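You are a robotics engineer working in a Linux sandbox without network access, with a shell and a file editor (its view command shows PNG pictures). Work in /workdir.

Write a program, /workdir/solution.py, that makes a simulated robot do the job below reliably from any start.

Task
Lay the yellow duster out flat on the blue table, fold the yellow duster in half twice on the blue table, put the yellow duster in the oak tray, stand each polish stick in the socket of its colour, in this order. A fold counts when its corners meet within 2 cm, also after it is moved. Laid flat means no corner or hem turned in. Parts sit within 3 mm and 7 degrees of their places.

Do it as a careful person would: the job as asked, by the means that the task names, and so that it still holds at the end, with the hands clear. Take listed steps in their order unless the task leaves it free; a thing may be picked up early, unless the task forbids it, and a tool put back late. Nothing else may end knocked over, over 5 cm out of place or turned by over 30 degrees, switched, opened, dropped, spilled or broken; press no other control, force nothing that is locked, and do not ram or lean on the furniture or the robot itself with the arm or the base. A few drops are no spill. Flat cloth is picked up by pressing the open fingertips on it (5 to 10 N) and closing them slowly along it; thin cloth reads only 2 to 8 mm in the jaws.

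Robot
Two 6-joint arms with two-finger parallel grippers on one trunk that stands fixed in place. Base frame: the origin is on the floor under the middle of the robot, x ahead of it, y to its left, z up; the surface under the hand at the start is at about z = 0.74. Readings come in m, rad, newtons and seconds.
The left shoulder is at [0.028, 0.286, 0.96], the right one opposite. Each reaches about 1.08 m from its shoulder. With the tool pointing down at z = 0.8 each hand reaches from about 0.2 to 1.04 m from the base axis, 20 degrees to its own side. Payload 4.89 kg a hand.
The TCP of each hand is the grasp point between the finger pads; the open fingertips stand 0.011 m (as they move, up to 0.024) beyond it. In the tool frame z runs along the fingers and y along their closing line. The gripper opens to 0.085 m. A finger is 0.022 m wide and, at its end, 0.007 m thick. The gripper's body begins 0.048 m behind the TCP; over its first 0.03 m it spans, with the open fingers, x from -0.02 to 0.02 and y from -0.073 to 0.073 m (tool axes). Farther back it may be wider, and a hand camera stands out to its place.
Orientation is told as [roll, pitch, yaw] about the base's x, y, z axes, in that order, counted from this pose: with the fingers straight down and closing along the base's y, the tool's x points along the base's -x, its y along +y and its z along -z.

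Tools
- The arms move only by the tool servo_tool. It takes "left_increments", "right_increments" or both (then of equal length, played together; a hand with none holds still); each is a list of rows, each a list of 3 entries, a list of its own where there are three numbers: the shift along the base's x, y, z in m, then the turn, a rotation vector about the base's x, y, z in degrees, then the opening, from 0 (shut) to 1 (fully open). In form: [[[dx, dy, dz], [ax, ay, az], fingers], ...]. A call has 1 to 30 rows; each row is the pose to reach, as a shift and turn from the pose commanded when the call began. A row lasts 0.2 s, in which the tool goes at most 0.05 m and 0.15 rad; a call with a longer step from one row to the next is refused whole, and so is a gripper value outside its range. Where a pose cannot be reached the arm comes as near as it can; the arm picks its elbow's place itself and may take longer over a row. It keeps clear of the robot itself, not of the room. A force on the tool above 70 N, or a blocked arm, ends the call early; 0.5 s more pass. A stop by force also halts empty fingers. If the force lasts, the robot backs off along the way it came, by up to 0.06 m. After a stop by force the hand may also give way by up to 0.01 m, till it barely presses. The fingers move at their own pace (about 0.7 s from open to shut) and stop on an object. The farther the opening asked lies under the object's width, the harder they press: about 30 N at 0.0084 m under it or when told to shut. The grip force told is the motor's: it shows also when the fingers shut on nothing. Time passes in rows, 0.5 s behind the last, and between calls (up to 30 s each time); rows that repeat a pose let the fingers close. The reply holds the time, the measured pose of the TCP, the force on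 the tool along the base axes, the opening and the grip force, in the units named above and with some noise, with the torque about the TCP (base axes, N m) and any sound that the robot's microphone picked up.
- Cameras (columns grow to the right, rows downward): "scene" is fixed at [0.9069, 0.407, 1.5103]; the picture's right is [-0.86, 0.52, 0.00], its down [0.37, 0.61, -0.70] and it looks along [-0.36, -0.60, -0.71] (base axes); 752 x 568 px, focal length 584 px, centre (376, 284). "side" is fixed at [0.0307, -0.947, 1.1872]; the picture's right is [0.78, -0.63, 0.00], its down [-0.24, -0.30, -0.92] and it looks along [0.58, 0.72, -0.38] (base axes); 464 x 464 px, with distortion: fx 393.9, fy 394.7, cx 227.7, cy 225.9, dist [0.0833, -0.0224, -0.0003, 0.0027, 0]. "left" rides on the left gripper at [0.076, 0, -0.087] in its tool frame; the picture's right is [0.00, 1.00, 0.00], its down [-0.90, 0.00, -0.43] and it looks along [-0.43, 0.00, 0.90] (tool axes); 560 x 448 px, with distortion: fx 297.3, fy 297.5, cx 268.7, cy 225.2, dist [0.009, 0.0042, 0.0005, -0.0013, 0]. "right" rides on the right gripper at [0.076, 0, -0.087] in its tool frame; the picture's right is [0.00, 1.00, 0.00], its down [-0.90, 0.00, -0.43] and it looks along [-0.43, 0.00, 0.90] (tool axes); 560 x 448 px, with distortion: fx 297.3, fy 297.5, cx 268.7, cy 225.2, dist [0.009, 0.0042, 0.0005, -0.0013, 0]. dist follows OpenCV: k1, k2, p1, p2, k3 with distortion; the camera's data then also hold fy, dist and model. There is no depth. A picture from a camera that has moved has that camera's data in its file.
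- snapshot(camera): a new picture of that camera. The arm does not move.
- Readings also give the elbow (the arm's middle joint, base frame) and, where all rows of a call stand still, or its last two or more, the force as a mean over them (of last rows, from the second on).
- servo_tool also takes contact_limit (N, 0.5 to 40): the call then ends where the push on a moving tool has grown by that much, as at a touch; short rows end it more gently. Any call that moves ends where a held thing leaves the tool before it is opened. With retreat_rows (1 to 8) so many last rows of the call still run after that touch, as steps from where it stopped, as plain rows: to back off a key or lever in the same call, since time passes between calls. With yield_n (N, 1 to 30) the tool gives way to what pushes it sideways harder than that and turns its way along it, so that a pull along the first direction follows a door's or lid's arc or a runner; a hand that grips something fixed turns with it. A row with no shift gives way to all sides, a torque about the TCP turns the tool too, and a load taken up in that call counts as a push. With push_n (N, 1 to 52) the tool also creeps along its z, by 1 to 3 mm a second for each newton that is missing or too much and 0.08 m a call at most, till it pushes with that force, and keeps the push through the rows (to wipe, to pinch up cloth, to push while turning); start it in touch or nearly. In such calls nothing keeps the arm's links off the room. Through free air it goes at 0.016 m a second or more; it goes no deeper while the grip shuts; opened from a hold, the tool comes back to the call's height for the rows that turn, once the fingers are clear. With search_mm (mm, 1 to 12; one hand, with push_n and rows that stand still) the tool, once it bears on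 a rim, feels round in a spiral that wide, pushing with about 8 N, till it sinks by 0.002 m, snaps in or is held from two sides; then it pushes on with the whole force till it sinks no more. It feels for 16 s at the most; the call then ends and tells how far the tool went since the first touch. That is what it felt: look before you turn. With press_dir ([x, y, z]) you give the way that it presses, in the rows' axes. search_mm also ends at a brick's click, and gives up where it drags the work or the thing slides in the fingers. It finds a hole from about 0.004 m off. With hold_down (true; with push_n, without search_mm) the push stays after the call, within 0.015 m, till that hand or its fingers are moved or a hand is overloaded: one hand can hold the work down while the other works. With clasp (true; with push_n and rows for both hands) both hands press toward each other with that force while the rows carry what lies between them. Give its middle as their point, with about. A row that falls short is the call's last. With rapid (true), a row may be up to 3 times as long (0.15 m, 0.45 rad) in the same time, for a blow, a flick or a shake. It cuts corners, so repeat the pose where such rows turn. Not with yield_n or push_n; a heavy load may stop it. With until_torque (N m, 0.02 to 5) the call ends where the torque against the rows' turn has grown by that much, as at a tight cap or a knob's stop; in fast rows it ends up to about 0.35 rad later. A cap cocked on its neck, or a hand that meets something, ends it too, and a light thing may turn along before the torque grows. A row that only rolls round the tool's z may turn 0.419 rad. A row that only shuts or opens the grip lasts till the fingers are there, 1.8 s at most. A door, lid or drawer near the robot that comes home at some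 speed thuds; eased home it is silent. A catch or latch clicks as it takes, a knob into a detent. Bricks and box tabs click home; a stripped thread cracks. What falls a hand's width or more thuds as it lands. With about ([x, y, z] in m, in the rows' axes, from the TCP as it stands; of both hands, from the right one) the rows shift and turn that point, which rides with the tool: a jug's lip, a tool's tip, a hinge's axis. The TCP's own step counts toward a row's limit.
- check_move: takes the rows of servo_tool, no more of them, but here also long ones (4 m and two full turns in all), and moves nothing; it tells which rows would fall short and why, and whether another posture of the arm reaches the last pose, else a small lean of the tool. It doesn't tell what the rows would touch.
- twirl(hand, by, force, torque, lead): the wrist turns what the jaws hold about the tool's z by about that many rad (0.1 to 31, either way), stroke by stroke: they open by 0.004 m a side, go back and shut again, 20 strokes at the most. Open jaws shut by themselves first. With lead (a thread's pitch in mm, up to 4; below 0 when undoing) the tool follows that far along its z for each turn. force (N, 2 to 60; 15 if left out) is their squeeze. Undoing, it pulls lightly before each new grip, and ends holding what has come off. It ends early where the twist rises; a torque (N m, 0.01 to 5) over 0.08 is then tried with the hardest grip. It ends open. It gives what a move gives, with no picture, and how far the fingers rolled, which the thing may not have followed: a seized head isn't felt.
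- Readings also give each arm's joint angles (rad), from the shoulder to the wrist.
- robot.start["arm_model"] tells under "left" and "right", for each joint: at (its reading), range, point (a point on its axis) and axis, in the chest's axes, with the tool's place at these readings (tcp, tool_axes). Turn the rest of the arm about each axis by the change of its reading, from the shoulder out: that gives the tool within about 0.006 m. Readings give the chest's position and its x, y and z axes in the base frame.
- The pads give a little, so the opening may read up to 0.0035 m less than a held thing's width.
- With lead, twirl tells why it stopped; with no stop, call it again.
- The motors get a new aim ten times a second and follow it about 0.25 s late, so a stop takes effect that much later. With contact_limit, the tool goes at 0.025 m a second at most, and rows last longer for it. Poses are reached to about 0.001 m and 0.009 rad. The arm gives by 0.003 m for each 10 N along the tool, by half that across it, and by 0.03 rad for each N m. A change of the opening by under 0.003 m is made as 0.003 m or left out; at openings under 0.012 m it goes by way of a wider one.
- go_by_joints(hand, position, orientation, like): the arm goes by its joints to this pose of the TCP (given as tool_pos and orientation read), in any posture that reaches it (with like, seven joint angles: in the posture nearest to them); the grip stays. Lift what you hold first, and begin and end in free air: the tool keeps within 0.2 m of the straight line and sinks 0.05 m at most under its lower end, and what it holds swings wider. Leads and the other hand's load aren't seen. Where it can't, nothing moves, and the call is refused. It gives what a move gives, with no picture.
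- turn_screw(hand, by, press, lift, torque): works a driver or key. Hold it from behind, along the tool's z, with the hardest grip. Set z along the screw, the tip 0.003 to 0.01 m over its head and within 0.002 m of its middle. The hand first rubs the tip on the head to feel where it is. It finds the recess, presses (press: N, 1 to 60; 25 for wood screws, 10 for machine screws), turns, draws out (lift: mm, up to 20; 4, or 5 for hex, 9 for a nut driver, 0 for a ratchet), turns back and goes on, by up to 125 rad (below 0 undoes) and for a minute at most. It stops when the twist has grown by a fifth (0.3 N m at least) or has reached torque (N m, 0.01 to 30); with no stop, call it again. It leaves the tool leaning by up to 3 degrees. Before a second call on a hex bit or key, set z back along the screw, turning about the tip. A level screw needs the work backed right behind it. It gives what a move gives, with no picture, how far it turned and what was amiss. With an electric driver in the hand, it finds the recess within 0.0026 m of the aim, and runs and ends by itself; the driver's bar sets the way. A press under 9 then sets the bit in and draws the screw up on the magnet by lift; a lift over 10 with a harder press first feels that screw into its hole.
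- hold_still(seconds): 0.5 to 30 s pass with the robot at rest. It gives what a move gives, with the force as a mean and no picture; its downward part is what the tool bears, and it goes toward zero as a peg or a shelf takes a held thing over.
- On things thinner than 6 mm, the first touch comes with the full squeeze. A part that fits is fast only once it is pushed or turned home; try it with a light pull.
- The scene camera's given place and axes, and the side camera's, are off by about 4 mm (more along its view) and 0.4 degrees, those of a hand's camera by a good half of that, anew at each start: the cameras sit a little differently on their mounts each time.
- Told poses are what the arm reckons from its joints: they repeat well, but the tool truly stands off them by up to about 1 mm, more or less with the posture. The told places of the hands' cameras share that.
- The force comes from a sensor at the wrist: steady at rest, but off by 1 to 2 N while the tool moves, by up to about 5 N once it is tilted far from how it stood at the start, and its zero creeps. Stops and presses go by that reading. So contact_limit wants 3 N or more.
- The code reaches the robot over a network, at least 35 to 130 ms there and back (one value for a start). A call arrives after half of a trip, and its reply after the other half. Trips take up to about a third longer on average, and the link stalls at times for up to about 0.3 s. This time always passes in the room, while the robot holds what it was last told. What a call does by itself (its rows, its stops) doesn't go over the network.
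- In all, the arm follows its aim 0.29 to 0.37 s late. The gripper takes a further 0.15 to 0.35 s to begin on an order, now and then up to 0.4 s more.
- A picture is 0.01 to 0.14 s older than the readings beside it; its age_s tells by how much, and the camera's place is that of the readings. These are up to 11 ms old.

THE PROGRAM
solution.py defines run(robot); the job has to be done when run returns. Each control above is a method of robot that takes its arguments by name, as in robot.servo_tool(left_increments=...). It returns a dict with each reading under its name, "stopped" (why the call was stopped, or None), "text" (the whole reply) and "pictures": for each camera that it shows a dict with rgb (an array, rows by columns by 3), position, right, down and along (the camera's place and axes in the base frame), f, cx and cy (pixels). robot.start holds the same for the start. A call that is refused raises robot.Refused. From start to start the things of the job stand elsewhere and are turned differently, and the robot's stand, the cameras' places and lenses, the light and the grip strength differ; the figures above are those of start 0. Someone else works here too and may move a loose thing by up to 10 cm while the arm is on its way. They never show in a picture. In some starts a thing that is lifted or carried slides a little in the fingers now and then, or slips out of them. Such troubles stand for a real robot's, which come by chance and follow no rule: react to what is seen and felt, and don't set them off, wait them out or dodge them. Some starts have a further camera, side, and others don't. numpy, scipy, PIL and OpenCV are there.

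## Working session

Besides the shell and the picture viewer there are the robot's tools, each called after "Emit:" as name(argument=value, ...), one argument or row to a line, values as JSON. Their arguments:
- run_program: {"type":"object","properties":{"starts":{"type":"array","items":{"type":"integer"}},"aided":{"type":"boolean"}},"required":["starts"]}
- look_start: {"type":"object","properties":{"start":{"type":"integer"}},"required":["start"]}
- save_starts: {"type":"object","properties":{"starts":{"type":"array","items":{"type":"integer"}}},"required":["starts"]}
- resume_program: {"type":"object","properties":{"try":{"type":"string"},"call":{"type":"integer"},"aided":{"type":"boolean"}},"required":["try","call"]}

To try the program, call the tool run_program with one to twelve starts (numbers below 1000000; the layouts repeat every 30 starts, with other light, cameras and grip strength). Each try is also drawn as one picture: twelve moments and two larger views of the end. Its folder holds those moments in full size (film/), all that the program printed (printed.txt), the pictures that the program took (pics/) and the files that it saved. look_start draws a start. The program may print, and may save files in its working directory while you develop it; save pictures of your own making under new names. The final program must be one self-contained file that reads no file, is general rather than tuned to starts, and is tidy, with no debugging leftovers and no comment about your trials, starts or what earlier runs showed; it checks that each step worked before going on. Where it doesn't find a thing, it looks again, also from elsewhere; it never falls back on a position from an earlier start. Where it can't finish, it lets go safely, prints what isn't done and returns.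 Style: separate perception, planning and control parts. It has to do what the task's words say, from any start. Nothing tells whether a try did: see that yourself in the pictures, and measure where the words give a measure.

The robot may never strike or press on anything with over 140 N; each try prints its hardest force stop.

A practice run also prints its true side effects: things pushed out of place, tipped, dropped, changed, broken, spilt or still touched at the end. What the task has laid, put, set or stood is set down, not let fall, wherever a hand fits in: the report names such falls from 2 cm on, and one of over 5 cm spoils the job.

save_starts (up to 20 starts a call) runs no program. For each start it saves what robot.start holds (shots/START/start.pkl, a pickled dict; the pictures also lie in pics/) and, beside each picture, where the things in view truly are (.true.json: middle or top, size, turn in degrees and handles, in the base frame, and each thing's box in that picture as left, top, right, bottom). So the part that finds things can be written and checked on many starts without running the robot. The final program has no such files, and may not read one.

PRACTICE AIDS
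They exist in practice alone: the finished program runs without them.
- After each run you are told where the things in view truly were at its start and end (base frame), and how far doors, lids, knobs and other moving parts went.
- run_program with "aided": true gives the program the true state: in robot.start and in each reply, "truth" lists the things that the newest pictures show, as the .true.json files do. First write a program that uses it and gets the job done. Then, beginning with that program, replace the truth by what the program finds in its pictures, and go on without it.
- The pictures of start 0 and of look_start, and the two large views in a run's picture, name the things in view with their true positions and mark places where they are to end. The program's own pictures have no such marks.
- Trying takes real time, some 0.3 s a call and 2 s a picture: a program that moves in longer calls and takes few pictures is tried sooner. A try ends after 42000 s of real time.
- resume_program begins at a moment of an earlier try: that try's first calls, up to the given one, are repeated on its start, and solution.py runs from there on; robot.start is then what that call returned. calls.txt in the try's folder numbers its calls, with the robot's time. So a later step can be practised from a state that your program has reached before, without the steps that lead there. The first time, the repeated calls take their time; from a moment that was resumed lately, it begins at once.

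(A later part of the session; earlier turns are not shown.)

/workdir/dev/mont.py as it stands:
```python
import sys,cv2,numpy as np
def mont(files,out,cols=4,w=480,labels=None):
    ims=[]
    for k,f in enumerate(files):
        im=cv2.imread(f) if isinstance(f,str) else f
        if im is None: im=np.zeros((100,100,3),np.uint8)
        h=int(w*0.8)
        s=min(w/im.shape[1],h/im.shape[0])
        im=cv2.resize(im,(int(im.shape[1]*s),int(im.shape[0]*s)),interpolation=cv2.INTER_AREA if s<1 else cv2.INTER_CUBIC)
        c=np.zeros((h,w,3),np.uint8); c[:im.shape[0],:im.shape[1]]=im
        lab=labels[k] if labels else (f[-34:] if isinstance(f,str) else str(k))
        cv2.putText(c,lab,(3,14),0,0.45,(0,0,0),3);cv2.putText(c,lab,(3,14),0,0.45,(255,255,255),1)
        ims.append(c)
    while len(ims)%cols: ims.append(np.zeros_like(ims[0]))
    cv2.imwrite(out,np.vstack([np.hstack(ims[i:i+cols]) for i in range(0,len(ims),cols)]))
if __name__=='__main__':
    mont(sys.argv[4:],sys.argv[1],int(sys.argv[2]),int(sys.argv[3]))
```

```bash
cd /workdir && for s in 0 1; do echo == $s; grep -v "check" runs/024_start$s/log.txt | cut -c1-260; done
```

```text
== 0
[ 20.6|  37|14] table [[0.38, -0.87], [1.05, 0.355]] tray [[0.518, -0.582], [0.993, -0.115]] stand [0.689, -0.542] {'red': [[0.798, 0.103], None, 0.945], 'white': [[0.888, -0.007], None, 0.931], 'green': [[0.701, 0.084], None, 0.961], 'blue': [[0.629, 0.175], 
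[ 20.6|  37|14] [0.4, 0.9, -0.1]
[ 22.0|  40|16] CLOTH pic8 cover 0.33 rect 228 x 182 fill 0.69 whole 1 sides [126, 212, 57, 206] diag [238, 213] blunt [3, 1, 0, 3] ang [118, 134, 122, 87]
[ 22.0|  40|16]    true open 0.35 top 68 gaps [168, 160, 63, 177, 197, 123] z [2, 1, 30, 1]
[ 25.8|  48|18] stick blue [[0.629, 0.176], None, 0.975] [[0.632, 0.179, 0.77], 0]
[ 25.8|  48|18] shift blue left [[0.629, 0.176, 0.773], 0.0, [0.0, -0.0], 0.046] [0.625, 0.215] 0.006
[ 31.9|  58|21] grasp left 0.026 29.8
[ 34.6|  65|23] STOP stopped in row 1 (left hand): the force on the tool changed by as much as was asked; the commanded pose now lies on the row's line, as far along as th
[ 34.6|  65|23] set down [-0.0, 0.4, 0.3]
[ 38.3|  71|27] stick blue [[0.625, 0.213], None, 0.981] [[0.628, 0.215, 0.77], 0]
[ 40.3|  75|29] stick red [[0.792, 0.103], None, 0.97] [[0.795, 0.106, 0.77], 0]
[ 40.3|  75|29] shift red left [[0.792, 0.103, 0.773], 0.0, [0.0, -0.0], 0.046] [0.585, 0.275] 0.078
[ 45.6|  83|32] grasp left 0.026 30.2
[ 50.9|  95|34] STOP stopped in row 1 (left hand): the force on the tool changed by as much as was asked; the commanded pose now lies on the row's line, as far along as th
[ 50.9|  95|34] set down [0.548, -0.004, 0.0]
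[ 55.0| 103|38] stick red [[0.585, 0.273], None, 0.973] [[0.589, 0.275, 0.77], 0]
[ 57.3| 107|40] stick green [[0.696, 0.084], None, 0.943] [[0.699, 0.087, 0.77], 0]
[ 57.3| 107|40] shift green left [[0.696, 0.084, 0.773], 0.0, [0.0, -0.0], 0.046] [0.545, 0.215] 0.078
[ 63.1| 117|43] grasp left 0.026 29.4
[ 67.9| 129|45] STOP stopped in row 1 (left hand): the force on the tool changed by as much as was asked; the commanded pose now lies on the row's line, as far along as th
[ 67.9| 129|45] set down [0.128, 0.2, -1.0]
[ 71.5| 137|49] stick green [[0.545, 0.213], None, 0.941] [[0.548, 0.215, 0.77], 0]
[ 76.0| 145|51] stick white [[0.884, -0.007], None, 0.933] [[0.885, -0.003, 0.77], 0]
[ 76.0| 145|51] shift white right [[0.886, -0.007, 0.773], 0.0, [0.0, -0.15], 0.046] [0.885, -0.425] 0.006
[ 84.1| 160|54] grasp right 0.026 29.8
[ 89.4| 171|56] STOP stopped in row 1 (right hand): the force on the tool changed by as much as was asked; the commanded pose now lies on the row's line, as far along as t
[ 89.4| 171|56] set down [0.843, 0.245, 0.346]
[ 95.2| 180|60] stick white [[0.886, -0.427], None, 0.898] [[0.887, -0.425, 0.77], 0]
[ 99.0| 187|62] CLOTH pic17 cover 0.33 rect 217 x 193 fill 0.68 whole 1 sides [169, 208, 123, 124] diag [240, 192] blunt [3, 3, 3, 1] ang [110, 88, 118, 88]
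[ 99.0| 187|62]    true open 0.35 top 68 gaps [168, 160, 63, 177, 197, 123] z [2, 1, 30, 1]
[ 99.0| 188|63] LIFT -1 {'left': [[0.525, 0.003], -0.008, 0.0], 'right': [[0.403, -0.052], -1.098, 0.0]}
[105.6| 212|65] STOP stopped in row 1 (left hand): the force on the tool changed by as much as was asked; the commanded pose now lies on the row's line, as far along as th
[110.0| 259|66] pinch [['left', 0.006, 20.5], ['right', 0.007, 23.6]]
[114.5| 301|67] STOP stopped in row 20 (right hand): the arm was blocked; the commanded pose is now the measured one
[118.4| 336|68] span before 0.104
[119.5| 345|69] STOP stopped in row 1 (left hand): the force on the tool changed by as much as was asked; the commanded pose now lies on the row's line, as far along as th
[119.5| 345|69] span 0.104 [[0.003, [1.6, -6.0, 0.5]], [0.002, [-2.8, 6.4, -0.1]]]
[126.0| 405|72] STOP stopped in row 1 (left hand): the arm was blocked (hand on the other arm); the commanded pose is now the measured one
[127.0| 415|73] STOP stopped in row 2 (left hand): the arm was blocked (hand on the other arm); the commanded pose is now the measured one
[128.1| 425|74] SHORT [['left', [0.436, -0.048, 0.754], [[0.44, -0.063, 0.745], 0.0, [0.0, 0.0], 0]], ['right', [0.442, -0.147, 0.746], [[0.44, -0.137, 0.745], 0.0, [0.0, 0.0], 0]]] t: 128.1
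left_tool_pos: [0.4358, -0.0451, 0.778]
left_orientation: [-0.133, -0.023, -0.021]
left_ft_force: [-4.7, 49.9, 8.5]
left_ft_torque: [-4.44, -0.75, -0.56]
left_grip_width: 0.0032
left_finger_force: 29.3
left_joint angles: [0.625, 0.546, 0.0, 1.957, 2.597, 1.475, 0.607]
left_elbow: [0.2349, 0
[137.8| 461|81] CLOTH pic20 cover 0.50 rect 239 x 223 fill 0.82 whole 1 sides [139, 179, 209, 203] diag [275, 236] blunt [1, 0, 3, 2] ang [137, 166, 87, 127]
[137.8| 461|81]    true open 0.51 top 41 gaps [79, 232, 89, 245, 161, 198] z [1, 1, 1, 1]
[137.8| 462|82] LIFT 1 {'right': [[0.504, -0.225], -0.745, 0.0], 'left': [[0.59, -0.122], -0.633, 0.0]}
[149.3| 509|85] pinch [['right', 0.002, 29.9], ['left', 0.0, 20.0]]
[154.9| 530|88] SHORT [['left', [0.476, 0.268, 0.973], [[0.487, 0.278, 0.975], -0.256, [-0.04, 0.025], 0.085]]] t: 154.9
left_tool_pos: [0.4755, 0.266, 0.9968]
left_orientation: [0.075, 0.017, -0.249]
left_ft_force: [-0.1, -0.3, -0.7]
left_ft_torque: [0.06, -0.02, 0.01]
left_grip_width: 0.0851
left_finger_force: 0.2
left_joint angles: [0.093, -0.082, 0.0, 2.032, 1.944, 1.649, -0.157]
left_elbow: [0.0238, 0.41
[157.2| 534|90] CLOTH pic21 cover 0.49 rect 243 x 224 fill 0.79 whole 1 sides [184, 184, 151, 193] diag [264, 239] blunt [1, 0, 1, 1] ang [150, 140, 96, 123]
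[157.2| 534|90]    true open 0.51 top 40 gaps [82, 232, 92, 232, 162, 196] z [1, 1, 1, 1]
[157.2| 535|91] LIFT -1 {'left': [[0.4, -0.083], -0.036, 0.0], 'right': [[0.483, -0.221], 0.81, 0.0]}
[168.5| 599|94] pinch [['left', 0.002, 11.3], ['right', 0.002, 21.7]]
[170.2| 618|95] again left 0.002 29.8
[176.9| 680|96] span before 0.119
[179.4| 700|97] STOP stopped in row 2 (left hand): the force on the tool changed by as much as was asked; the commanded pose now lies on the row's line, as far along as th
[179.4| 700|97] span 0.191 [[0.002, [-1.0, -2.1, -0.3]], [0.002, [0.0, 2.1, -0.8]]]
[194.1| 771|105] CLOTH pic23 cover 0.85 rect 293 x 287 fill 0.88 whole 1 sides [282, 203, 238, 285] diag [348, 359] blunt [1, 4, 1, 3] ang [124, 89, 101, 88]
[194.1| 771|105]    true open 0.87 top 26 gaps [287, 353, 175, 288, 331, 234] z [1, 5, 1, 1]
[194.1| 772|106] LIFT 1 {'right': [[0.455, -0.209], -1.455, 0.0], 'left': [[0.673, -0.193], -1.381, 0.0]}
[206.1| 813|109] pinch [['right', 0.003, 2.5], ['left', 0.003, 13.0]]
[208.2| 829|110] again right 0.002 29.6
[209.9| 841|111] again left 0.002 29.4
[215.3| 879|112] span before 0.175
[216.7| 891|113] STOP stopped in row 1 (right hand): the force on the tool changed by as much as was asked; the commanded pose now lies on the row's line, as far along as t
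[216.7| 891|113] span 0.19 [[0.002, [-0.5, 2.8, 0.5]], [0.002, [-0.2, -1.9, -0.7]]]
[233.3| 986|121] CLOTH pic25 cover 0.90 rect 294 x 291 fill 0.92 whole 1 sides [253, 280, 250, 283] diag [369, 387] blunt [2, 1, 1, 1] ang [88, 97, 114, 103]
[233.3| 986|121]    true open 0.90 top 18 gaps [285, 394, 236, 257, 336, 258] z [1, 6, 1, 1]
[233.3| 987|123] LIFT -1 {'left': [[0.874, 0.015], -1.456, 0.03], 'right': [[0.659, 0.017], -1.472, 0.0]}
[244.0|1024|126] STOP stopped in row 15 (left hand): the arm was blocked (forearm on the other arm); the commanded pose is now the measured one
[244.0|1024|126] pinch [['left', 0.004, 1.3], ['right', 0.002, 29.8]]
[245.7|1038|127] again left 0.002 29.7
[246.7|1047|128] STOP stopped in row 2 (left hand): the arm was blocked (arm near the other arm); the commanded pose is now the measured one
[247.6|1054|129] SHORT [['left', [0.86, 0.019, 0.749], [[0.9, -0.006, 1.1], 0.0, [-0.217, -0.428], 0]], ['right', [0.674, 0.023, 0.783], [[0.9, -0.194, 1.1], 0.0, [0.062, -0.232], 0]]] t: 247.6
left_tool_pos: [0.8597, 0.0197, 0.7728]
left_orientation: [0.0, -0.031, -1.445]
left_ft_force: [-1.6, -0.1, -0.9]
left_ft_torque: [0.0, 0.02, -0.03]
left_grip_width: 0.0025
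left_finger_force: 30.3
left_joint angles: [0.305, 1.22, 0.0, 0.592, 1.824, 1.543, -1.14]
left_elbow: [0.4381, 0.293, 
[248.4|1062|130] STOP stopped in row 2 (left hand): the arm was blocked (arm near the other arm); the commanded pose is now the measured one
[248.4|1062|130] span before 0.186
[257.5|1140|131] STOP stopped in row 6 (right hand): the force on the tool changed by as much as was asked; the commanded pose now lies on the row's line, as far along as t
[257.5|1140|131] span 0.187 [[0.002, [-1.4, -1.6, 0.2]], [0.002, [0.7, 2.2, -0.1]]]
[274.7|1243|140] CLOTH pic27 cover 0.87 rect 296 x 293 fill 0.87 whole 1 sides [253, 280, 236, 281] diag [384, 359] blunt [2, 0, 0, 1] ang [92, 103, 104, 127]
[274.7|1243|140]    true open 0.89 top 20 gaps [242, 394, 251, 283, 336, 259] z [1, 1, 1, 1]
[274.7|1245|141] LIFT -1 {'left': [[0.676, 0.031], -1.491, 0.0], 'right': [[0.461, 0.004], -1.748, 0.0]}
[285.6|1288|144] pinch [['left', 0.003, 12.2], ['right', 0.008, 22.0]]
[287.3|1302|145] again left 0.002 29.9
[293.7|1352|146] span before 0.175
[295.6|1366|147] STOP stopped in row 1 (left hand): the force on the tool changed by as much as was asked; the commanded pose now lies on the row's line, as far along as th
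[295.6|1366|147] span 0.215 [[0.002, [-1.2, -1.8, -0.5]], [0.009, [0.9, 2.6, -0.3]]]
[310.5|1448|155] CLOTH pic29 cover 0.92 rect 294 x 293 fill 0.93 whole 1 sides [265, 270, 253, 287] diag [372, 389] blunt [1, 2, 0, 1] ang [97, 91, 131, 94]
[310.5|1448|155]    true open 0.93 top 17 gaps [273, 396, 260, 272, 350, 254] z [1, 1, 1, 1]
[310.5|1449|156] LIFT -1 {'left': [[0.447, -0.218], 1.652, 0.0], 'right': [[0.653, -0.245], 1.472, 0.0]}
[321.3|1487|159] STOP stopped in row 14 (right hand): the arm was blocked (forearm on the other arm); the commanded pose is now the measured one
[321.3|1487|159] pinch [['left', 0.003, 7.8], ['right', 0.003, 11.0]]
[323.4|1499|160] again left 0.002 29.8
[325.0|1509|161] again right 0.002 30.1
[325.7|1514|162] STOP stopped in row 1 (left hand): the arm was blocked (arm near the other arm); the commanded pose is now the measured one
[326.5|1520|163] STOP stopped in row 2 (left hand): the arm was blocked (arm near the other arm); the commanded pose is now the measured one
[327.6|1529|164] SHORT [['left', [0.457, -0.219, 0.773], [[0.9, -0.005, 1.1], 0.0, [-0.217, -0.428], 0]], ['right', [0.643, -0.245, 0.8], [[0.9, -0.195, 1.1], 0.0, [0.062, -0.232], 0]]] t: 327.6
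left_tool_pos: [0.4569, -0.219, 0.7965]
left_orientation: [-0.017, 0.002, 1.648]
left_ft_force: [2.5, -0.1, -0.6]
left_ft_torque: [-0.07, -0.2, -0.06]
left_grip_width: 0.0025
left_finger_force: 29.9
left_joint angles: [0.84, 0.815, 0.0, 1.333, 2.161, 1.583, 2.487]
left_elbow: [0.261, 0.1851
[327.6|1529|164] span before 0.188
[336.8|1605|165] STOP stopped in row 6 (left hand): the force on the tool changed by as much as was asked; the commanded pose now lies on the row's line, as far along as th
[336.8|1605|165] span 0.188 [[0.002, [1.3, -2.3, -0.7]], [0.002, [-1.6, 2.3, -0.3]]]
[350.2|1699|171] TROUBLE the duster could not be laid flat
[365.9|1729|179] camera offset right [0.63, -4.134]
[365.9|1729|179] stand [[0.688, -0.546], [0.016, -1.0], {'red': [0.687, -0.474], 'white': [0.688, -0.522], 'green': [0.689, -0.57], 'blue': [0.69, -0.618]}] [[0.688, -0.545, 0.754], 0]
[368.0|1732|181] stick white [[0.887, -0.425], None, 0.967] [[0.887, -0.425, 0.77], 0]
[373.7|1741|184] grasp right 0.026 29.5
[376.4|1748|186] socket white [0.08, 1.245] 0.969
[380.4|1756|188] STOP stopped in row 1 (right hand): the force on the tool changed by as much as was asked; the commanded pose now lies on the row's line, as far along as t
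[380.4|1756|188] touch [0.41, 0.041, 0.1] [-0.4, 0.2, 1.2]
[384.5|1763|192] inserted white [[0.688, -0.52, 0.778], 0] [0.688, -0.522]
[387.9|1769|194] stick blue [[0.625, 0.212], None, 0.982] [[0.628, 0.215, 0.77], 0]
[392.7|1780|196] stick blue [[0.628, 0.216], None, 0.928] [[0.628, 0.215, 0.77], 0]
[403.3|1800|200] grasp right 0.026 29.3
[409.7|1817|202] socket blue [-1.136, 2.264] 0.863
[413.0|1825|204] STOP stopped in row 1 (right hand): the force on the tool changed by as much as was asked; the commanded pose now lies on the row's line, as far along as t
[413.0|1825|204] touch [-0.152, 0.058, 17.4] [-0.2, -0.1, -0.5]
[420.9|1846|205] STOP stopped in row 10 (right hand): it sank and bears again, or is held from two sides; the commanded pose is now the measured one
[420.9|1846|205] search [-2.238, -0.641, -0.199] t: 420.9
left_tool_pos: [0.4203, 0.55, 1.085]
left_orientation: [-0.002, -0.006, -0.002]
left_ft_force: [0.5, 0.1, -0.8]
left_mean force: [0.28, -0.06, -0.64]
left_ft_torque: [-0.03, 0.09, 0.0]
left_grip_width: 0.0847
left_finger_force: 0.0
left_joint angles: [-0.709, -0.318, 0.0, 1.983, 1.669, 1.56
[425.0|1854|209] inserted blue [[0.688, -0.617, 0.778], 0] [0.69, -0.618]
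[428.4|1862|211] stick green [[0.545, 0.212], None, 0.939] [[0.548, 0.215, 0.77], 0]
[433.4|1872|213] stick green [[0.548, 0.215], None, 0.98] [[0.548, 0.215, 0.77], 0]
[440.4|1883|216] grasp right 0.026 29.7
[446.7|1896|218] socket green [-1.181, -0.04] 0.965
[450.0|1904|220] STOP stopped in row 1 (right hand): the force on the tool changed by as much as was asked; the commanded pose now lies on the row's line, as far along as t
[450.0|1904|220] touch [-0.42, -0.311, 17.8] [-1.1, 0.9, 0.6]
[453.1|1913|221] STOP stopped in row 10 (right hand): it sank and bears again, or is held from two sides; the commanded pose is now the measured one
[453.1|1913|221] search [-1.268, -0.787, 0.0] t: 453.1
left_tool_pos: [0.4196, 0.55, 1.0841]
left_orientation: [-0.005, 0.004, 0.0]
left_ft_force: [0.2, 0.4, -0.6]
left_mean force: [0.12, 0.39, -0.54]
left_ft_torque: [-0.07, 0.04, -0.01]
left_grip_width: 0.0847
left_finger_force: 0.1
left_joint angles: [-0.705, -0.312, 0.0, 1.981, 1.662, 1.569,
[457.3|1917|225] inserted green [[0.687, -0.57, 0.778], 0] [0.689, -0.57]
[460.7|1922|227] stick red [[0.586, 0.273], None, 0.975] [[0.589, 0.275, 0.77], 0]
[465.7|1931|229] stick red [[0.588, 0.276], None, 0.974] [[0.589, 0.275, 0.77], 0]
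[476.4|1950|233] grasp right 0.026 29.8
[482.2|1959|235] socket red [0.972, -0.218] 0.965
[483.6|1962|236] STOP stopped in row 4 (right hand): the held thing left the tool; the commanded pose is now the measured one
[558.9|2094|273] lf.insert(min(scene.sticks, key=lambda colour: norm(scene.sticks[colour].place - scene.stand.place)))
    ~~~~~~~~~~~^^^^^^^^^^^^^^^^^^^^^^^^^^^^^^^^^^^^^^^^^^^^^^^^^^^^^^^^^^^^^^^^^^^^^^^^^^^^^^^^^^^^^^^^^^^^
  File "solution.py", line 1170, in insert
    stick = self.bring(colour, lambda place: reaches_upright(hand, place), [],
                       lambda place: 5 * max(0, 0.03 - reach_to_spare(hand, stick_pose(place, 0, 0).moved(rise=0.09))))
  File "solution.py", line 1107, in bring
    stick = self.scene.locate_stick(colour, self.best_hand(last, cost))
  File "solution.py", line 1030, in locate_stick
    stick = self.seek(colour + " stick", lambda view: find_stick(view, colour, self.table, self.stand), last, 0.25,
< truncated lines 187-225 >
...os: [0.3718, 0.0898, 0.7838]
left_orientation: [-0.049, 0.005, 0.009]
left_ft_force: [10.4, 48.4, -11.8]
left_ft_torque: [-2.64, 0.28, 0.34]
left_grip_width: 0.0023
left_finger_force: 35.4
left_joint angles: [0.489, 0.316, 0.0, 2.309, 2.642, 1.525, 0.499]
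left_elbow: [0.1731, 0.3
[125.1| 461|68] STOP stopped in row 1 (left hand): the arm was blocked (hand on the other arm); the commanded pose is now the measured one
[134.2| 505|74] CLOTH pic20 cover 0.44 rect 238 x 215 fill 0.75 whole 1 sides [209, 207, 135, 160] diag [246, 250] blunt [1, 1, 1, 2] ang [99, 174, 109, 98]
[134.2| 505|74]    true open 0.45 top 33 gaps [71, 178, 121, 157, 164, 142] z [4, 1, 6, 13]
[134.2| 505|75] LIFT 1 {'right': [[0.529, 0.09], 1.202, 0.0], 'left': [[0.392, 0.121], 1.63, 0.0]}
[145.6| 557|78] pinch [['right', 0.003, 11.3], ['left', 0.003, 14.2]]
[147.2| 573|79] again right 0.002 35.6
[149.0| 589|80] again left 0.002 35.3
[149.9| 599|81] SHORT [['right', [0.516, 0.095, 0.749], [[0.33, -0.026, 1.1], 0.0, [0.0, 0.0], 0]], ['left', [0.408, 0.123, 0.749], [[0.33, 0.086, 1.1], 0.0, [0.0, 0.0], 0]]] t: 149.9
left_tool_pos: [0.4066, 0.1236, 0.7731]
left_orientation: [-0.063, 0.012, 1.625]
left_ft_force: [-29.9, 3.9, 0.1]
left_ft_torque: [-0.33, -2.72, -0.07]
left_grip_width: 0.0023
left_finger_force: 36.1
left_joint angles: [0.419, 0.353, 0.0, 2.325, 2.738, 1.588, 2.044]
left_elbow: [0.1909, 0.3
[150.8| 607|82] SHORT [['right', [0.515, 0.097, 0.761], [[0.33, -0.026, 1.1], 0.0, [0.0, 0.0], 0]], ['left', [0.405, 0.125, 0.768], [[0.33, 0.086, 1.1], 0.0, [0.0, 0.0], 0]]] t: 150.8
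left_tool_pos: [0.405, 0.1246, 0.7924]
left_orientation: [-0.004, 0.0, 1.627]
left_ft_force: [-24.8, 4.2, -23.3]
left_ft_torque: [-0.31, -1.13, -0.05]
left_grip_width: 0.0023
left_finger_force: 35.9
left_joint angles: [0.41, 0.298, 0.0, 2.283, 2.585, 1.573, 2.037]
left_elbow: [0.1721, 0.364
[151.7| 617|83] SHORT [['right', [0.508, 0.097, 0.754], [[0.33, -0.026, 1.1], 0.0, [0.0, 0.0], 0]], ['left', [0.415, 0.123, 0.807], [[0.33, 0.086, 1.1], 0.0, [0.0, 0.0], 0]]] t: 151.7
left_tool_pos: [0.4153, 0.1227, 0.8308]
left_orientation: [0.004, 0.0, 1.63]
left_ft_force: [-4.3, 1.5, -0.8]
left_ft_torque: [-0.21, -0.57, 0.02]
left_grip_width: 0.0023
left_finger_force: 36.2
left_joint angles: [0.403, 0.223, 0.0, 2.225, 2.445, 1.569, 2.033]
left_elbow: [0.144, 0.377, 1.
[151.7| 617|83] span before 0.096
[153.1| 631|84] STOP stopped in row 1 (right hand): the force on the tool changed by as much as was asked; the commanded pose now lies on the row's line, as far along as t
[153.1| 631|84] span 0.096 [[0.002, [-1.6, -0.6, 2.0]], [0.002, [1.0, 0.1, -1.2]]]
[154.1| 643|86] SHORT [['right', [0.499, 0.089, 0.773], [[0.571, -0.011, 0.859], 0.0, [0.0, 0.0], 0]], ['left', [0.408, 0.122, 0.829], [[0.571, 0.071, 0.859], 0.0, [0.0, 0.0], 0]]] t: 154.1
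left_tool_pos: [0.4085, 0.1219, 0.8531]
left_orientation: [0.007, 0.002, 1.503]
left_ft_force: [0.5, 2.5, -4.9]
left_ft_torque: [-0.34, -0.31, 0.15]
left_grip_width: 0.0023
left_finger_force: 36.1
left_joint angles: [0.41, 0.164, 0.0, 2.217, 2.374, 1.567, 1.911]
left_elbow: [0.1209, 0.386, 
[155.0| 653|87] SHORT [['right', [0.493, 0.087, 0.783], [[0.588, -0.011, 0.842], 0.0, [0.0, 0.0], 0]], ['left', [0.404, 0.118, 0.847], [[0.588, 0.071, 0.842], 0.0, [0.0, 0.0], 0]]] t: 155.0
left_tool_pos: [0.4037, 0.1182, 0.8706]
left_orientation: [-0.003, 0.007, 1.403]
left_ft_force: [4.3, 2.9, -9.4]
left_ft_torque: [-0.46, -0.63, 0.17]
left_grip_width: 0.0023
left_finger_force: 35.7
left_joint angles: [0.421, 0.122, 0.0, 2.208, 2.335, 1.566, 1.824]
left_elbow: [0.104, 0.3931
[155.9| 662|88] SHORT [['right', [0.486, 0.082, 0.796], [[0.588, -0.011, 0.842], 0.0, [0.0, 0.0], 0]], ['left', [0.4, 0.114, 0.864], [[0.588, 0.071, 0.842], 0.0, [0.0, 0.0], 0]]] t: 155.9
left_tool_pos: [0.3994, 0.1145, 0.8883]
left_orientation: [-0.016, 0.0, 1.306]
left_ft_force: [4.8, 0.9, -12.7]
left_ft_torque: [-0.41, -0.76, 0.06]
left_grip_width: 0.0023
left_finger_force: 35.9
left_joint angles: [0.436, 0.082, 0.0, 2.196, 2.293, 1.574, 1.742]
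left_elbow: [0.0889, 0.3989
[156.8| 671|89] SHORT [['right', [0.498, 0.08, 0.796], [[0.83, -0.003, 0.745], 0.0, [0.0, 0.0], 0]], ['left', [0.409, 0.113, 0.861], [[0.83, 0.063, 0.745], 0.0, [0.0, 0.0], 0]]] t: 156.8
left_tool_pos: [0.4085, 0.113, 0.8848]
left_orientation: [-0.012, -0.002, 1.285]
left_ft_force: [12.4, -3.2, -10.9]
left_ft_torque: [-0.21, -0.42, -0.02]
left_grip_width: 0.0026
left_finger_force: 35.5
left_joint angles: [0.431, 0.108, 0.0, 2.176, 2.297, 1.574, 1.716]
left_elbow: [0.0991, 0
[158.1| 685|90] SHORT [['right', [0.544, 0.069, 0.788], [[0.83, -0.003, 0.745], 0.0, [0.0, 0.0], 0]], ['left', [0.456, 0.108, 0.848], [[0.83, 0.063, 0.745], 0.0, [0.0, 0.0], 0]]] t: 158.1
left_tool_pos: [0.4553, 0.1076, 0.8724]
left_orientation: [-0.009, -0.007, 1.141]
left_ft_force: [10.8, -2.7, -9.4]
left_ft_torque: [-0.27, -0.38, -0.01]
left_grip_width: 0.0023
left_finger_force: 36.0
left_joint angles: [0.403, 0.218, 0.0, 2.082, 2.309, 1.578, 1.545]
left_elbow: [0.142, 0.
[159.4| 697|91] SHORT [['right', [0.588, 0.058, 0.78], [[0.83, -0.003, 0.745], 0.0, [0.0, 0.0], 0]], ['left', [0.5, 0.102, 0.837], [[0.83, 0.063, 0.745], 0.0, [0.0, 0.0], 0]]] t: 159.4
left_tool_pos: [0.5001, 0.102, 0.8605]
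left_orientation: [-0.002, -0.007, 1.0]
left_ft_force: [8.9, -2.7, -8.1]
left_ft_torque: [-0.32, -0.53, 0.0]
left_grip_width: 0.0023
left_finger_force: 35.9
left_joint angles: [0.379, 0.319, 0.0, 1.981, 2.304, 1.578, 1.381]
left_elbow: [0.181, 0.3639, 
[169.5| 723|98] CLOTH pic23 cover 0.44 rect 249 x 223 fill 0.69 whole 1 sides [193, 202, 74, 229] diag [254, 236] blunt [3, 1, 2, 1] ang [110, 166, 147, 101]
[169.5| 723|98]    true open 0.45 top 39 gaps [85, 174, 95, 161, 158, 145] z [9, 1, 7, 2]
[169.5| 724|99] LIFT 1 {'right': [[0.416, -0.042], -1.647, 0.0], 'left': [[0.581, 0.029], -1.495, 0.0]}
[183.0| 777|103] pinch [['right', 0.002, 36.2], ['left', 0.003, 35.8]]
[189.1| 826|104] span before 0.141
[192.8| 865|105] STOP stopped in row 2 (right hand): the force on the tool changed by as much as was asked; the commanded pose now lies on the row's line, as far along as t
[192.8| 865|105] span 0.272 [[0.002, [0.3, 3.0, 0.0]], [0.003, [-0.4, -2.5, 0.2]]]
[209.3| 961|113] CLOTH pic25 cover 0.69 rect 291 x 266 fill 0.77 whole 1 sides [256, 285, 128, 303] diag [319, 370] blunt [1, 3, 1, 3] ang [96, 99, 100, 90]
[209.3| 961|113]    true open 0.70 top 34 gaps [114, 209, 261, 288, 375, 257] z [1, 1, 2, 1]
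[209.3| 965|114] LIFT -1 {'left': [[0.621, 0.065], 0.306, 0.0], 'right': [[0.718, -0.129], 0.529, 0.0]}
[219.8| 998|117] pinch [['left', 0.002, 36.0], ['right', 0.002, 35.9]]
[225.8|1054|118] span before 0.172
[227.2|1067|119] STOP stopped in row 1 (right hand): the force on the tool changed by as much as was asked; the commanded pose now lies on the row's line, as far along as t
[227.2|1067|119] span 0.189 [[0.002, [-0.1, -1.2, -0.7]], [0.002, [-0.5, 1.8, 1.4]]]
[242.3|1151|127] CLOTH pic27 cover 0.84 rect 297 x 288 fill 0.85 whole 1 sides [235, 271, 283, 278] diag [379, 375] blunt [1, 5, 3, 1] ang [106, 75, 87, 94]
[242.3|1151|127]    true open 0.84 top 32 gaps [271, 379, 287, 240, 381, 279] z [1, 1, 1, 7]
[242.3|1151|128] LIFT -1 {'left': [[0.602, 0.157], -1.57, 0.0], 'right': [[0.39, 0.129], -1.637, 0.0]}
[253.3|1183|131] pinch [['left', 0.003, 9.6], ['right', 0.002, 35.7]]
[255.0|1197|132] again left 0.002 35.6
[256.0|1206|133] STOP stopped in row 3 (left hand): the arm was blocked (forearm on the other arm); the commanded pose is now the measured one
[257.8|1221|134] STOP stopped in row 7 (left hand): the arm was blocked (arm near the other arm); the commanded pose is now the measured one
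[259.5|1234|135] SHORT [['left', [0.582, 0.158, 0.988], [[0.83, 0.117, 1.1], 0.0, [-0.044, -0.112], 0]], ['right', [0.412, 0.128, 1.016], [[0.83, -0.057, 1.1], 0.0, [0.077, -0.163], 0]]] t: 259.5
left_tool_pos: [0.5819, 0.1582, 1.0119]
left_orientation: [0.002, -0.003, -1.565]
left_ft_force: [-0.6, 0.8, -0.7]
left_ft_torque: [-0.11, -0.06, 0.03]
left_grip_width: 0.0023
left_finger_force: 35.9
left_joint angles: [0.232, 0.223, 0.0, 1.66, 1.887, 1.569, -1.332]
left_elbow: [0.15, 0.391
[259.5|1234|135] span before 0.173
[268.8|1310|136] STOP stopped in row 6 (left hand): the force on the tool changed by as much as was asked; the commanded pose now lies on the row's line, as far along as th
[268.8|1310|136] span 0.196 [[0.002, [-1.9, -2.7, 0.2]], [0.002, [1.4, 1.5, 0.7]]]
[286.6|1427|145] CLOTH pic29 cover 0.79 rect 297 x 257 fill 0.90 whole 1 sides [245, 253, 244, 293] diag [359, 373] blunt [1, 4, 2, 2] ang [96, 70, 92, 94]
[286.6|1427|145]    true open 0.81 top 19 gaps [287, 347, 215, 205, 337, 255] z [1, 1, 13, 1]
[286.6|1428|146] LIFT 1 {'right': [[0.565, -0.102], -0.235, 0.0], 'left': [[0.59, 0.122], -0.002, 0.0]}
[296.4|1466|149] pinch [['right', 0.004, 36.4], ['left', 0.005, 35.9]]
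[301.3|1508|150] span before 0.18
[302.6|1518|151] STOP stopped in row 1 (right hand): the force on the tool changed by as much as was asked; the commanded pose now lies on the row's line, as far along as t
[302.6|1518|151] span 0.19 [[0.004, [-0.7, 2.2, 0.2]], [0.005, [-0.7, -2.3, -0.8]]]
[313.2|1604|156] TROUBLE the duster could not be laid flat
[328.4|1633|164] stand [[0.639, -0.342], [-0.003, -1.0], {'red': [0.64, -0.27], 'white': [0.639, -0.318], 'green': [0.639, -0.366], 'blue': [0.639, -0.414]}] [[0.638, -0.345, 0.754], 0]
[330.1|1637|166] stick red [[0.754, -0.294], None, 0.97] [[0.756, -0.295, 0.77], 0]
[336.1|1649|169] grasp right 0.026 35.7
[338.6|1657|171] socket red [-3.915, -2.008] 0.976
[339.6|1659|173] socket red [0.219, -0.398] 0.973
[343.0|1669|175] STOP stopped in row 1 (right hand): the force on the tool changed by as much as was asked; the commanded pose now lies on the row's line, as far along as t
[343.0|1669|175] touch [0.988, 0.584, 18.2] [-0.1, -0.2, -0.1]
[362.1|1726|176] search [-5.855, 6.472, -0.196] t: 362.1
left_tool_pos: [0.42, 0.5502, 1.0841]
left_orientation: [0.003, 0.009, 0.0]
left_ft_force: [-1.2, 0.0, -0.8]
left_mean force: [-0.99, 0.01, -0.44]
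left_ft_torque: [0.0, -0.2, 0.0]
left_grip_width: 0.0851
left_finger_force: 0.1
left_joint angles: [-0.698, -0.309, 0.0, 1.977, 1.663, 1.58, -0.
[366.8|1737|180] inserted red [[0.63, -0.266, 0.778], 0] [0.636, -0.272]
[370.2|1744|182] stick green [[0.794, 0.345], None, 0.949] [[0.795, 0.345, 0.77], 0]
[370.2|1745|182] shift green left [[0.794, 0.345, 0.773], 0.0, [0.0, -0.0], 0.046] [0.635, 0.205] 0.006
[376.5|1755|185] grasp left 0.026 35.5
[380.5|1764|187] STOP stopped in row 1 (left hand): the force on the tool changed by as much as was asked; the commanded pose now lies on the row's line, as far along as th
[380.5|1764|187] set down [0.7, -0.296, -0.5]
[384.2|1772|191] stick green [[0.636, 0.205], None, 0.958] [[0.636, 0.205, 0.77], 0]
[388.9|1781|193] stick green [[0.639, 0.205], None, 0.983] [[0.636, 0.205, 0.77], 0]
[399.8|1800|197] grasp right 0.026 35.4
[404.5|1811|199] socket green [-7.087, 4.665] 0.979
[405.5|1815|201] socket green [0.031, 0.135] 0.981
[408.9|1824|203] STOP stopped in row 1 (right hand): the force on the tool changed by as much as was asked; the commanded pose now lies on the row's line, as far along as t
[408.9|1824|203] touch [0.65, 0.463, 18.5] [0.5, -1.2, 0.3]
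[417.5|1845|204] STOP stopped in row 10 (right hand): it sank and bears again, or is held from two sides; the commanded pose is now the measured one
[417.5|1845|204] search [2.981, -1.874, -0.298] t: 417.5
left_tool_pos: [0.4211, 0.5492, 1.0846]
left_orientation: [0.0, 0.005, 0.002]
left_ft_force: [-0.5, 0.6, -0.6]
left_mean force: [-0.25, 0.27, -0.29]
left_ft_torque: [-0.09, -0.08, -0.02]
left_grip_width: 0.0851
left_finger_force: 0.1
left_joint angles: [-0.698, -0.311, 0.0, 1.977, 1.662, 1.
[421.8|1853|208] inserted green [[0.635, -0.364, 0.778], 0] [0.632, -0.361]
[425.2|1859|210] stick white [[0.633, 0.365], None, 0.928] [[0.634, 0.364, 0.77], 0]
[425.2|1860|210] shift white left [[0.633, 0.365, 0.773], 0.0, [0.0, -0.0], 0.046] [0.575, 0.265] 0.006
[431.6|1866|213] grasp left 0.026 35.8
[434.8|1871|215] STOP stopped in row 1 (left hand): the force on the tool changed by as much as was asked; the commanded pose now lies on the row's line, as far along as th
[434.8|1871|215] set down [0.924, -0.552, 0.0]
[438.5|1875|219] stick white [[0.576, 0.264], None, 0.912] [[0.577, 0.265, 0.77], 0]
[443.6|1884|221] stick white [[0.579, 0.265], None, 0.897] [[0.577, 0.265, 0.77], 0]
[453.8|1901|225] grasp right 0.026 35.7
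[458.7|1910|227] socket white None None
[461.9|1918|229] STOP stopped in row 1 (right hand): the force on the tool changed by as much as was asked; the commanded pose now lies on the row's line, as far along as t
[461.9|1918|229] touch [-0.044, 0.176, 20.6] [-0.1, -0.4, 2.5]
[476.1|1961|230] STOP stopped in row 10 (right hand): it sank and bears again, or is held from two sides; the commanded pose is now the measured one
[476.1|1961|230] search [-5.049, 3.214, 0.606] t: 476.1
left_tool_pos: [0.4199, 0.5499, 1.0837]
left_orientation: [0.0, -0.002, -0.002]
left_ft_force: [-0.4, 0.4, 0.1]
left_mean force: [-0.27, 0.07, -0.34]
left_ft_torque: [-0.05, -0.09, -0.02]
left_grip_width: 0.0851
left_finger_force: 0.2
left_joint angles: [-0.705, -0.318, 0.0, 1.984, 1.67, 1.
[480.6|1970|234] inserted white [[0.633, -0.316, 0.778], 0] [0.639, -0.318]
[484.1|1977|236] stick blue [[0.726, 0.38], None, 0.978] [[0.727, 0.38, 0.77], 0]
[484.1|1978|236] shift blue left [[0.726, 0.38, 0.773], 0.0, [0.0, -0.0], 0.046] [0.595, 0.245] 0.006
[490.4|1987|239] grasp left 0.026 36.0
[494.2|1994|241] STOP stopped in row 1 (left hand): the force on the tool changed by as much as was asked; the commanded pose now lies on the row's line, as far along as th
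[494.2|1994|241] set down [0.552, 0.348, -0.3]
[497.9|2000|245] stick blue [[0.596, 0.246], None, 0.976] [[0.597, 0.246, 0.77], 0]
[503.5|2011|247] stick blue [[0.599, 0.246], None, 0.983] [[0.597, 0.246, 0.77], 0]
[515.2|2027|251] grasp right 0.026 35.3
[520.5|2040|253] socket blue [-3.469, 3.782] 0.918
[521.5|2043|255] socket blue [-0.251, 0.374] 0.919
[524.9|2051|257] STOP stopped in row 1 (right hand): the force on the tool changed by as much as was asked; the commanded pose now lies on the row's line, as far along as t
[524.9|2051|257] touch [0.914, -0.55, 18.5] [0.9, -1.1, -0.2]
[528.1|2061|258] STOP stopped in row 10 (right hand): it sank and bears again, or is held from two sides; the commanded pose is now the measured one
[528.1|2061|258] search [2.007, -0.803, 0.3] t: 528.1
left_tool_pos: [0.4204, 0.549, 1.0839]
left_orientation: [0.0, 0.003, -0.002]
left_ft_force: [-0.4, 0.3, -0.8]
left_mean force: [-0.47, 0.23, -0.47]
left_ft_torque: [-0.05, -0.07, 0.0]
left_grip_width: 0.0851
left_finger_force: 0.0
left_joint angles: [-0.7, -0.312, 0.0, 1.981, 1.665, 1.573,
[532.5|2071|262] inserted blue [[0.638, -0.412, 0.778], 0] [0.636, -0.41]
[532.5|2071|262] STICKS DONE
[535.9|2077|263] END
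```

```bash
cd /workdir && ls runs/024_start0/c*.jpg runs/024_start3/c*.jpg | tr '\n' ' '; python3 dev/mont.py v/a.jpg 6 300 $(ls runs/024_start0/c*.jpg | tail -n 7 | tail -n 6) $(ls runs/024_start1/c*.jpg | tail -n 6) $(ls runs/024_start3/c*.jpg | tail -n 6); python3 dev/mont.py v/b.jpg 6 300 $(ls runs/024_start4/c*.jpg | tail -n 6) $(ls runs/024_start5/c*.jpg | tail -n 6) $(ls runs/024_start6/c*.jpg | tail -n 6); for s in 3 4 5 6; do echo == $s; grep -E "true open|LIFT|blocked|TROUBLE" runs/024_start$s/log.txt | cut -c1-150 | sed 's/; the commanded.*//' | awk '{k=$0; sub(/^\[[^]]*\]/,"",k); gsub(/row [0-9]+/,"",k); if(k!=p) print k; p=k}' | head -24; done
```

```text
runs/024_start0/c008.jpg runs/024_start0/c017.jpg runs/024_start0/c020.jpg runs/024_start0/c021.jpg runs/024_start0/c023.jpg runs/024_start0/c025.jpg runs/024_start0/c027.jpg runs/024_start0/c029.jpg runs/024_start3/c012.jpg runs/024_start3/c019.jpg runs/024_start3/c021.jpg runs/024_start3/c023.jpg runs/024_start3/c025.jpg runs/024_start3/c027.jpg runs/024_start3/c029.jpg runs/024_start3/c031.jpg == 3
    true open 0.30 top 58 gaps [150, 110, 71, 81, 177, 109] z [1, 1, 26, 11]
 LIFT 1 {'right': [[0.497, 0.201], 1.008, 0.0], 'left': [[0.359, 0.212], 2.125, 0.0]}
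    true open 0.39 top 53 gaps [258, 197, 144, 183, 149, 71] z [7, 3, 3, 1]
 LIFT -1 {'left': [[0.766, 0.09], -1.119, 0.0], 'right': [[0.65, -0.013], -0.486, 0.0]}
    true open 0.94 top 18 gaps [285, 401, 287, 263, 388, 281] z [6, 1, 5, 17]
 LIFT 1 {'right': [[0.629, -0.149], -0.085, 0.0], 'left': [[0.649, 0.066], 0.094, 0.0]}
    true open 0.92 top 19 gaps [282, 384, 239, 295, 392, 284] z [7, 3, 2, 3]
 LIFT -1 {'left': [[0.573, 0.1], -0.133, 0.0], 'right': [[0.577, -0.116], 0.102, 0.0]}
    true open 0.79 top 29 gaps [285, 380, 284, 231, 352, 240] z [7, 1, 1, 13]
 LIFT -1 {'left': [[0.395, -0.101], 1.697, 0.0], 'right': [[0.612, -0.128], 1.394, 0.0]}
 STOP stopped in  (left hand): the arm was blocked (arm near the other arm)
    true open 0.91 top 19 gaps [256, 391, 289, 251, 373, 288] z [2, 1, 1, 11]
 LIFT 1 {'right': [[0.629, -0.092], 0.154, 0.0], 'left': [[0.613, 0.124], 0.167, 0.0]}
    true open 0.84 top 33 gaps [249, 384, 257, 257, 324, 241] z [4, 1, 1, 1]
 LIFT -1 {'left': [[0.574, 0.06], 0.04, 0.0], 'right': [[0.587, -0.113], 0.481, 0.0]}
 TROUBLE the duster could not be laid flat
== 4
    true open 0.31 top 64 gaps [141, 119, 76, 135, 182, 97] z [1, 1, 49, 1]
 LIFT 1 {'right': [[0.557, 0.099], -0.628, 0.0], 'left': [[0.45, 0.203], 1.815, 0.0]}
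    true open 0.31 top 64 gaps [141, 119, 76, 135, 182, 97] z [1, 1, 49, 1]
 LIFT 1 {'right': [[0.553, 0.095], -0.64, 0.0], 'left': [[0.449, 0.2], 1.815, 0.0]}
    true open 0.31 top 64 gaps [141, 119, 76, 135, 182, 97] z [1, 1, 49, 1]
 LIFT 1 {'left': [[0.555, 0.095], -0.621, 0.0]}
    true open 0.45 top 37 gaps [206, 76, 121, 172, 307, 136] z [1, 1, 11, 13]
 LIFT 1 {'right': [[0.861, 0.031], 1.428, 0.09], 'left': [[0.718, 0.074], 1.123, 0.0]}
    true open 0.36 top 61 gaps [184, 187, 21, 119, 183, 179] z [20, 1, 1, 1]
 LIFT -1 {'left': [[0.626, 0.086], -0.338, 0.0], 'right': [[0.583, -0.041], 0.703, 0.0]}
    true open 0.28 top 59 gaps [115, 123, 34, 79, 101, 100] z [29, 1, 1, 1]
 LIFT -1 {'left': [[0.686, 0.075], -0.665, 0.0]}
    true open 0.43 top 41 gaps [182, 140, 51, 175, 230, 166] z [20, 5, 17, 1]
 LIFT -1 {'left': [[0.427, -0.038], 1.183, 0.0], 'right': [[0.581, -0.085], 1.897, 0.0]}
 TROUBLE the duster could not be laid flat
== 5
    true open 0.34 top 60 gaps [132, 117, 64, 148, 161, 76] z [1, 1, 36, 1]
 LIFT -1 {'left': [[0.44, 0.092], 0.865, 0.0], 'right': [[0.577, 0.087], 1.121, 0.0]}
 STOP stopped in  (left hand): the arm was blocked (hand on the other arm)
 STOP stopped in  (left hand): the arm was blocked (arm near the other arm)
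    true open 0.32 top 50 gaps [79, 157, 31, 222, 93, 169] z [2, 1, 38, 9]
 LIFT 1 {'right': [[0.592, 0.009], 0.286, 0.0], 'left': [[0.482, 0.085], 1.582, 0.0]}
    true open 0.70 top 33 gaps [227, 318, 219, 224, 311, 219] z [3, 1, 1, 4]
 LIFT 1 {'right': [[0.735, -0.09], -0.56, 0.0], 'left': [[0.93, 0.089], 0.504, 0.15]}
    true open 0.51 top 30 gaps [265, 376, 283, 292, 66, 228] z [1, 1, 4, 1]
 LIFT -1 {'left': [[0.918, 0.179], -0.883, 0.0], 'right': [[0.771, 0.009], -0.667, 0.0]}
    true open 0.84 top 31 gaps [288, 392, 243, 257, 316, 224] z [2, 1, 1, 1]
 LIFT -1 {'left': [[0.489, -0.106], 1.638, 0.0], 'right': [[0.708, -0.115], 1.53, 0.0]}
 STOP stopped in  (left hand): the arm was blocked (hand on the other arm)
 STOP stopped in  (left hand): the arm was blocked (arm near the other arm)
    true open 0.46 top 48 gaps [192, 239, 292, 198, 102, 261] z [4, 11, 5, 1]
 LIFT -1 {'left': [[0.447, -0.02], 0.773, 0.0], 'right': [[0.648, -0.1], 1.416, 0.0]}
    true open 0.89 top 22 gaps [243, 382, 232, 256, 335, 287] z [2, 1, 10, 1]
 LIFT -1 {'left': [[0.486, -0.103], 1.634, 0.0], 'right': [[0.71, -0.115], 1.515, 0.0]}
 STOP stopped in  (left hand): the arm was blocked (hand on the other arm)
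 STOP stopped in  (left hand): the arm was blocked (arm near the other arm)
 TROUBLE the duster could not be laid flat
== 6
    true open 0.36 top 54 gaps [134, 124, 98, 148, 183, 76] z [1, 1, 38, 1]
 LIFT 1 {'right': [[0.64, 0.002], -0.573, 0.0], 'left': [[0.532, 0.125], 1.361, 0.0]}
    true open 0.50 top 26 gaps [232, 59, 224, 292, 358, 217] z [1, 1, 1, 1]
 LIFT -1 {'left': [[0.776, -0.07], 0.615, 0.0], 'right': [[0.916, -0.24], 0.919, 0.0]}
    true open 0.90 top 31 gaps [279, 395, 257, 247, 333, 250] z [5, 1, 1, 2]
 LIFT -1 {'left': [[0.501, -0.18], 1.807, 0.0], 'right': [[0.715, -0.209], 1.487, 0.0]}
 STOP stopped in  (left hand): the arm was blocked (hand on the other arm)
 STOP stopped in  (left hand): the arm was blocked (arm near the other arm)
    true open 0.89 top 23 gaps [255, 394, 255, 244, 317, 257] z [1, 2, 1, 1]
 LIFT 1 {'right': [[0.735, -0.118], 0.156, 0.0], 'left': [[0.708, 0.063], 0.253, 0.0]}
    true open 0.80 top 27 gaps [205, 342, 209, 289, 300, 209] z [2, 4, 1, 1]
 LIFT -1 {'left': [[0.921, 0.036], -1.477, 0.33], 'right': [[0.7, 0.02], -1.552, 0.0]}
    true open 0.81 top 28 gaps [202, 334, 245, 243, 341, 267] z [1, 1, 1, 1]
 LIFT 1 {'right': [[0.501, -0.179], -1.249, 0.0], 'left': [[0.678, -0.204], -1.649, 0.0]}
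 STOP stopped in  (left hand): the arm was blocked (forearm on the other arm)
 STOP stopped in  (left hand): the arm was blocked (arm near the other arm)
    true open 0.83 top 27 gaps [198, 337, 238, 223, 314, 267] z [1, 2, 1, 1]
 LIFT -1 {'left': [[0.695, -0.026], 0.034, 0.0], 'right': [[0.733, -0.217], 0.274, 0.0]}
 TROUBLE the duster could not be laid flat
```

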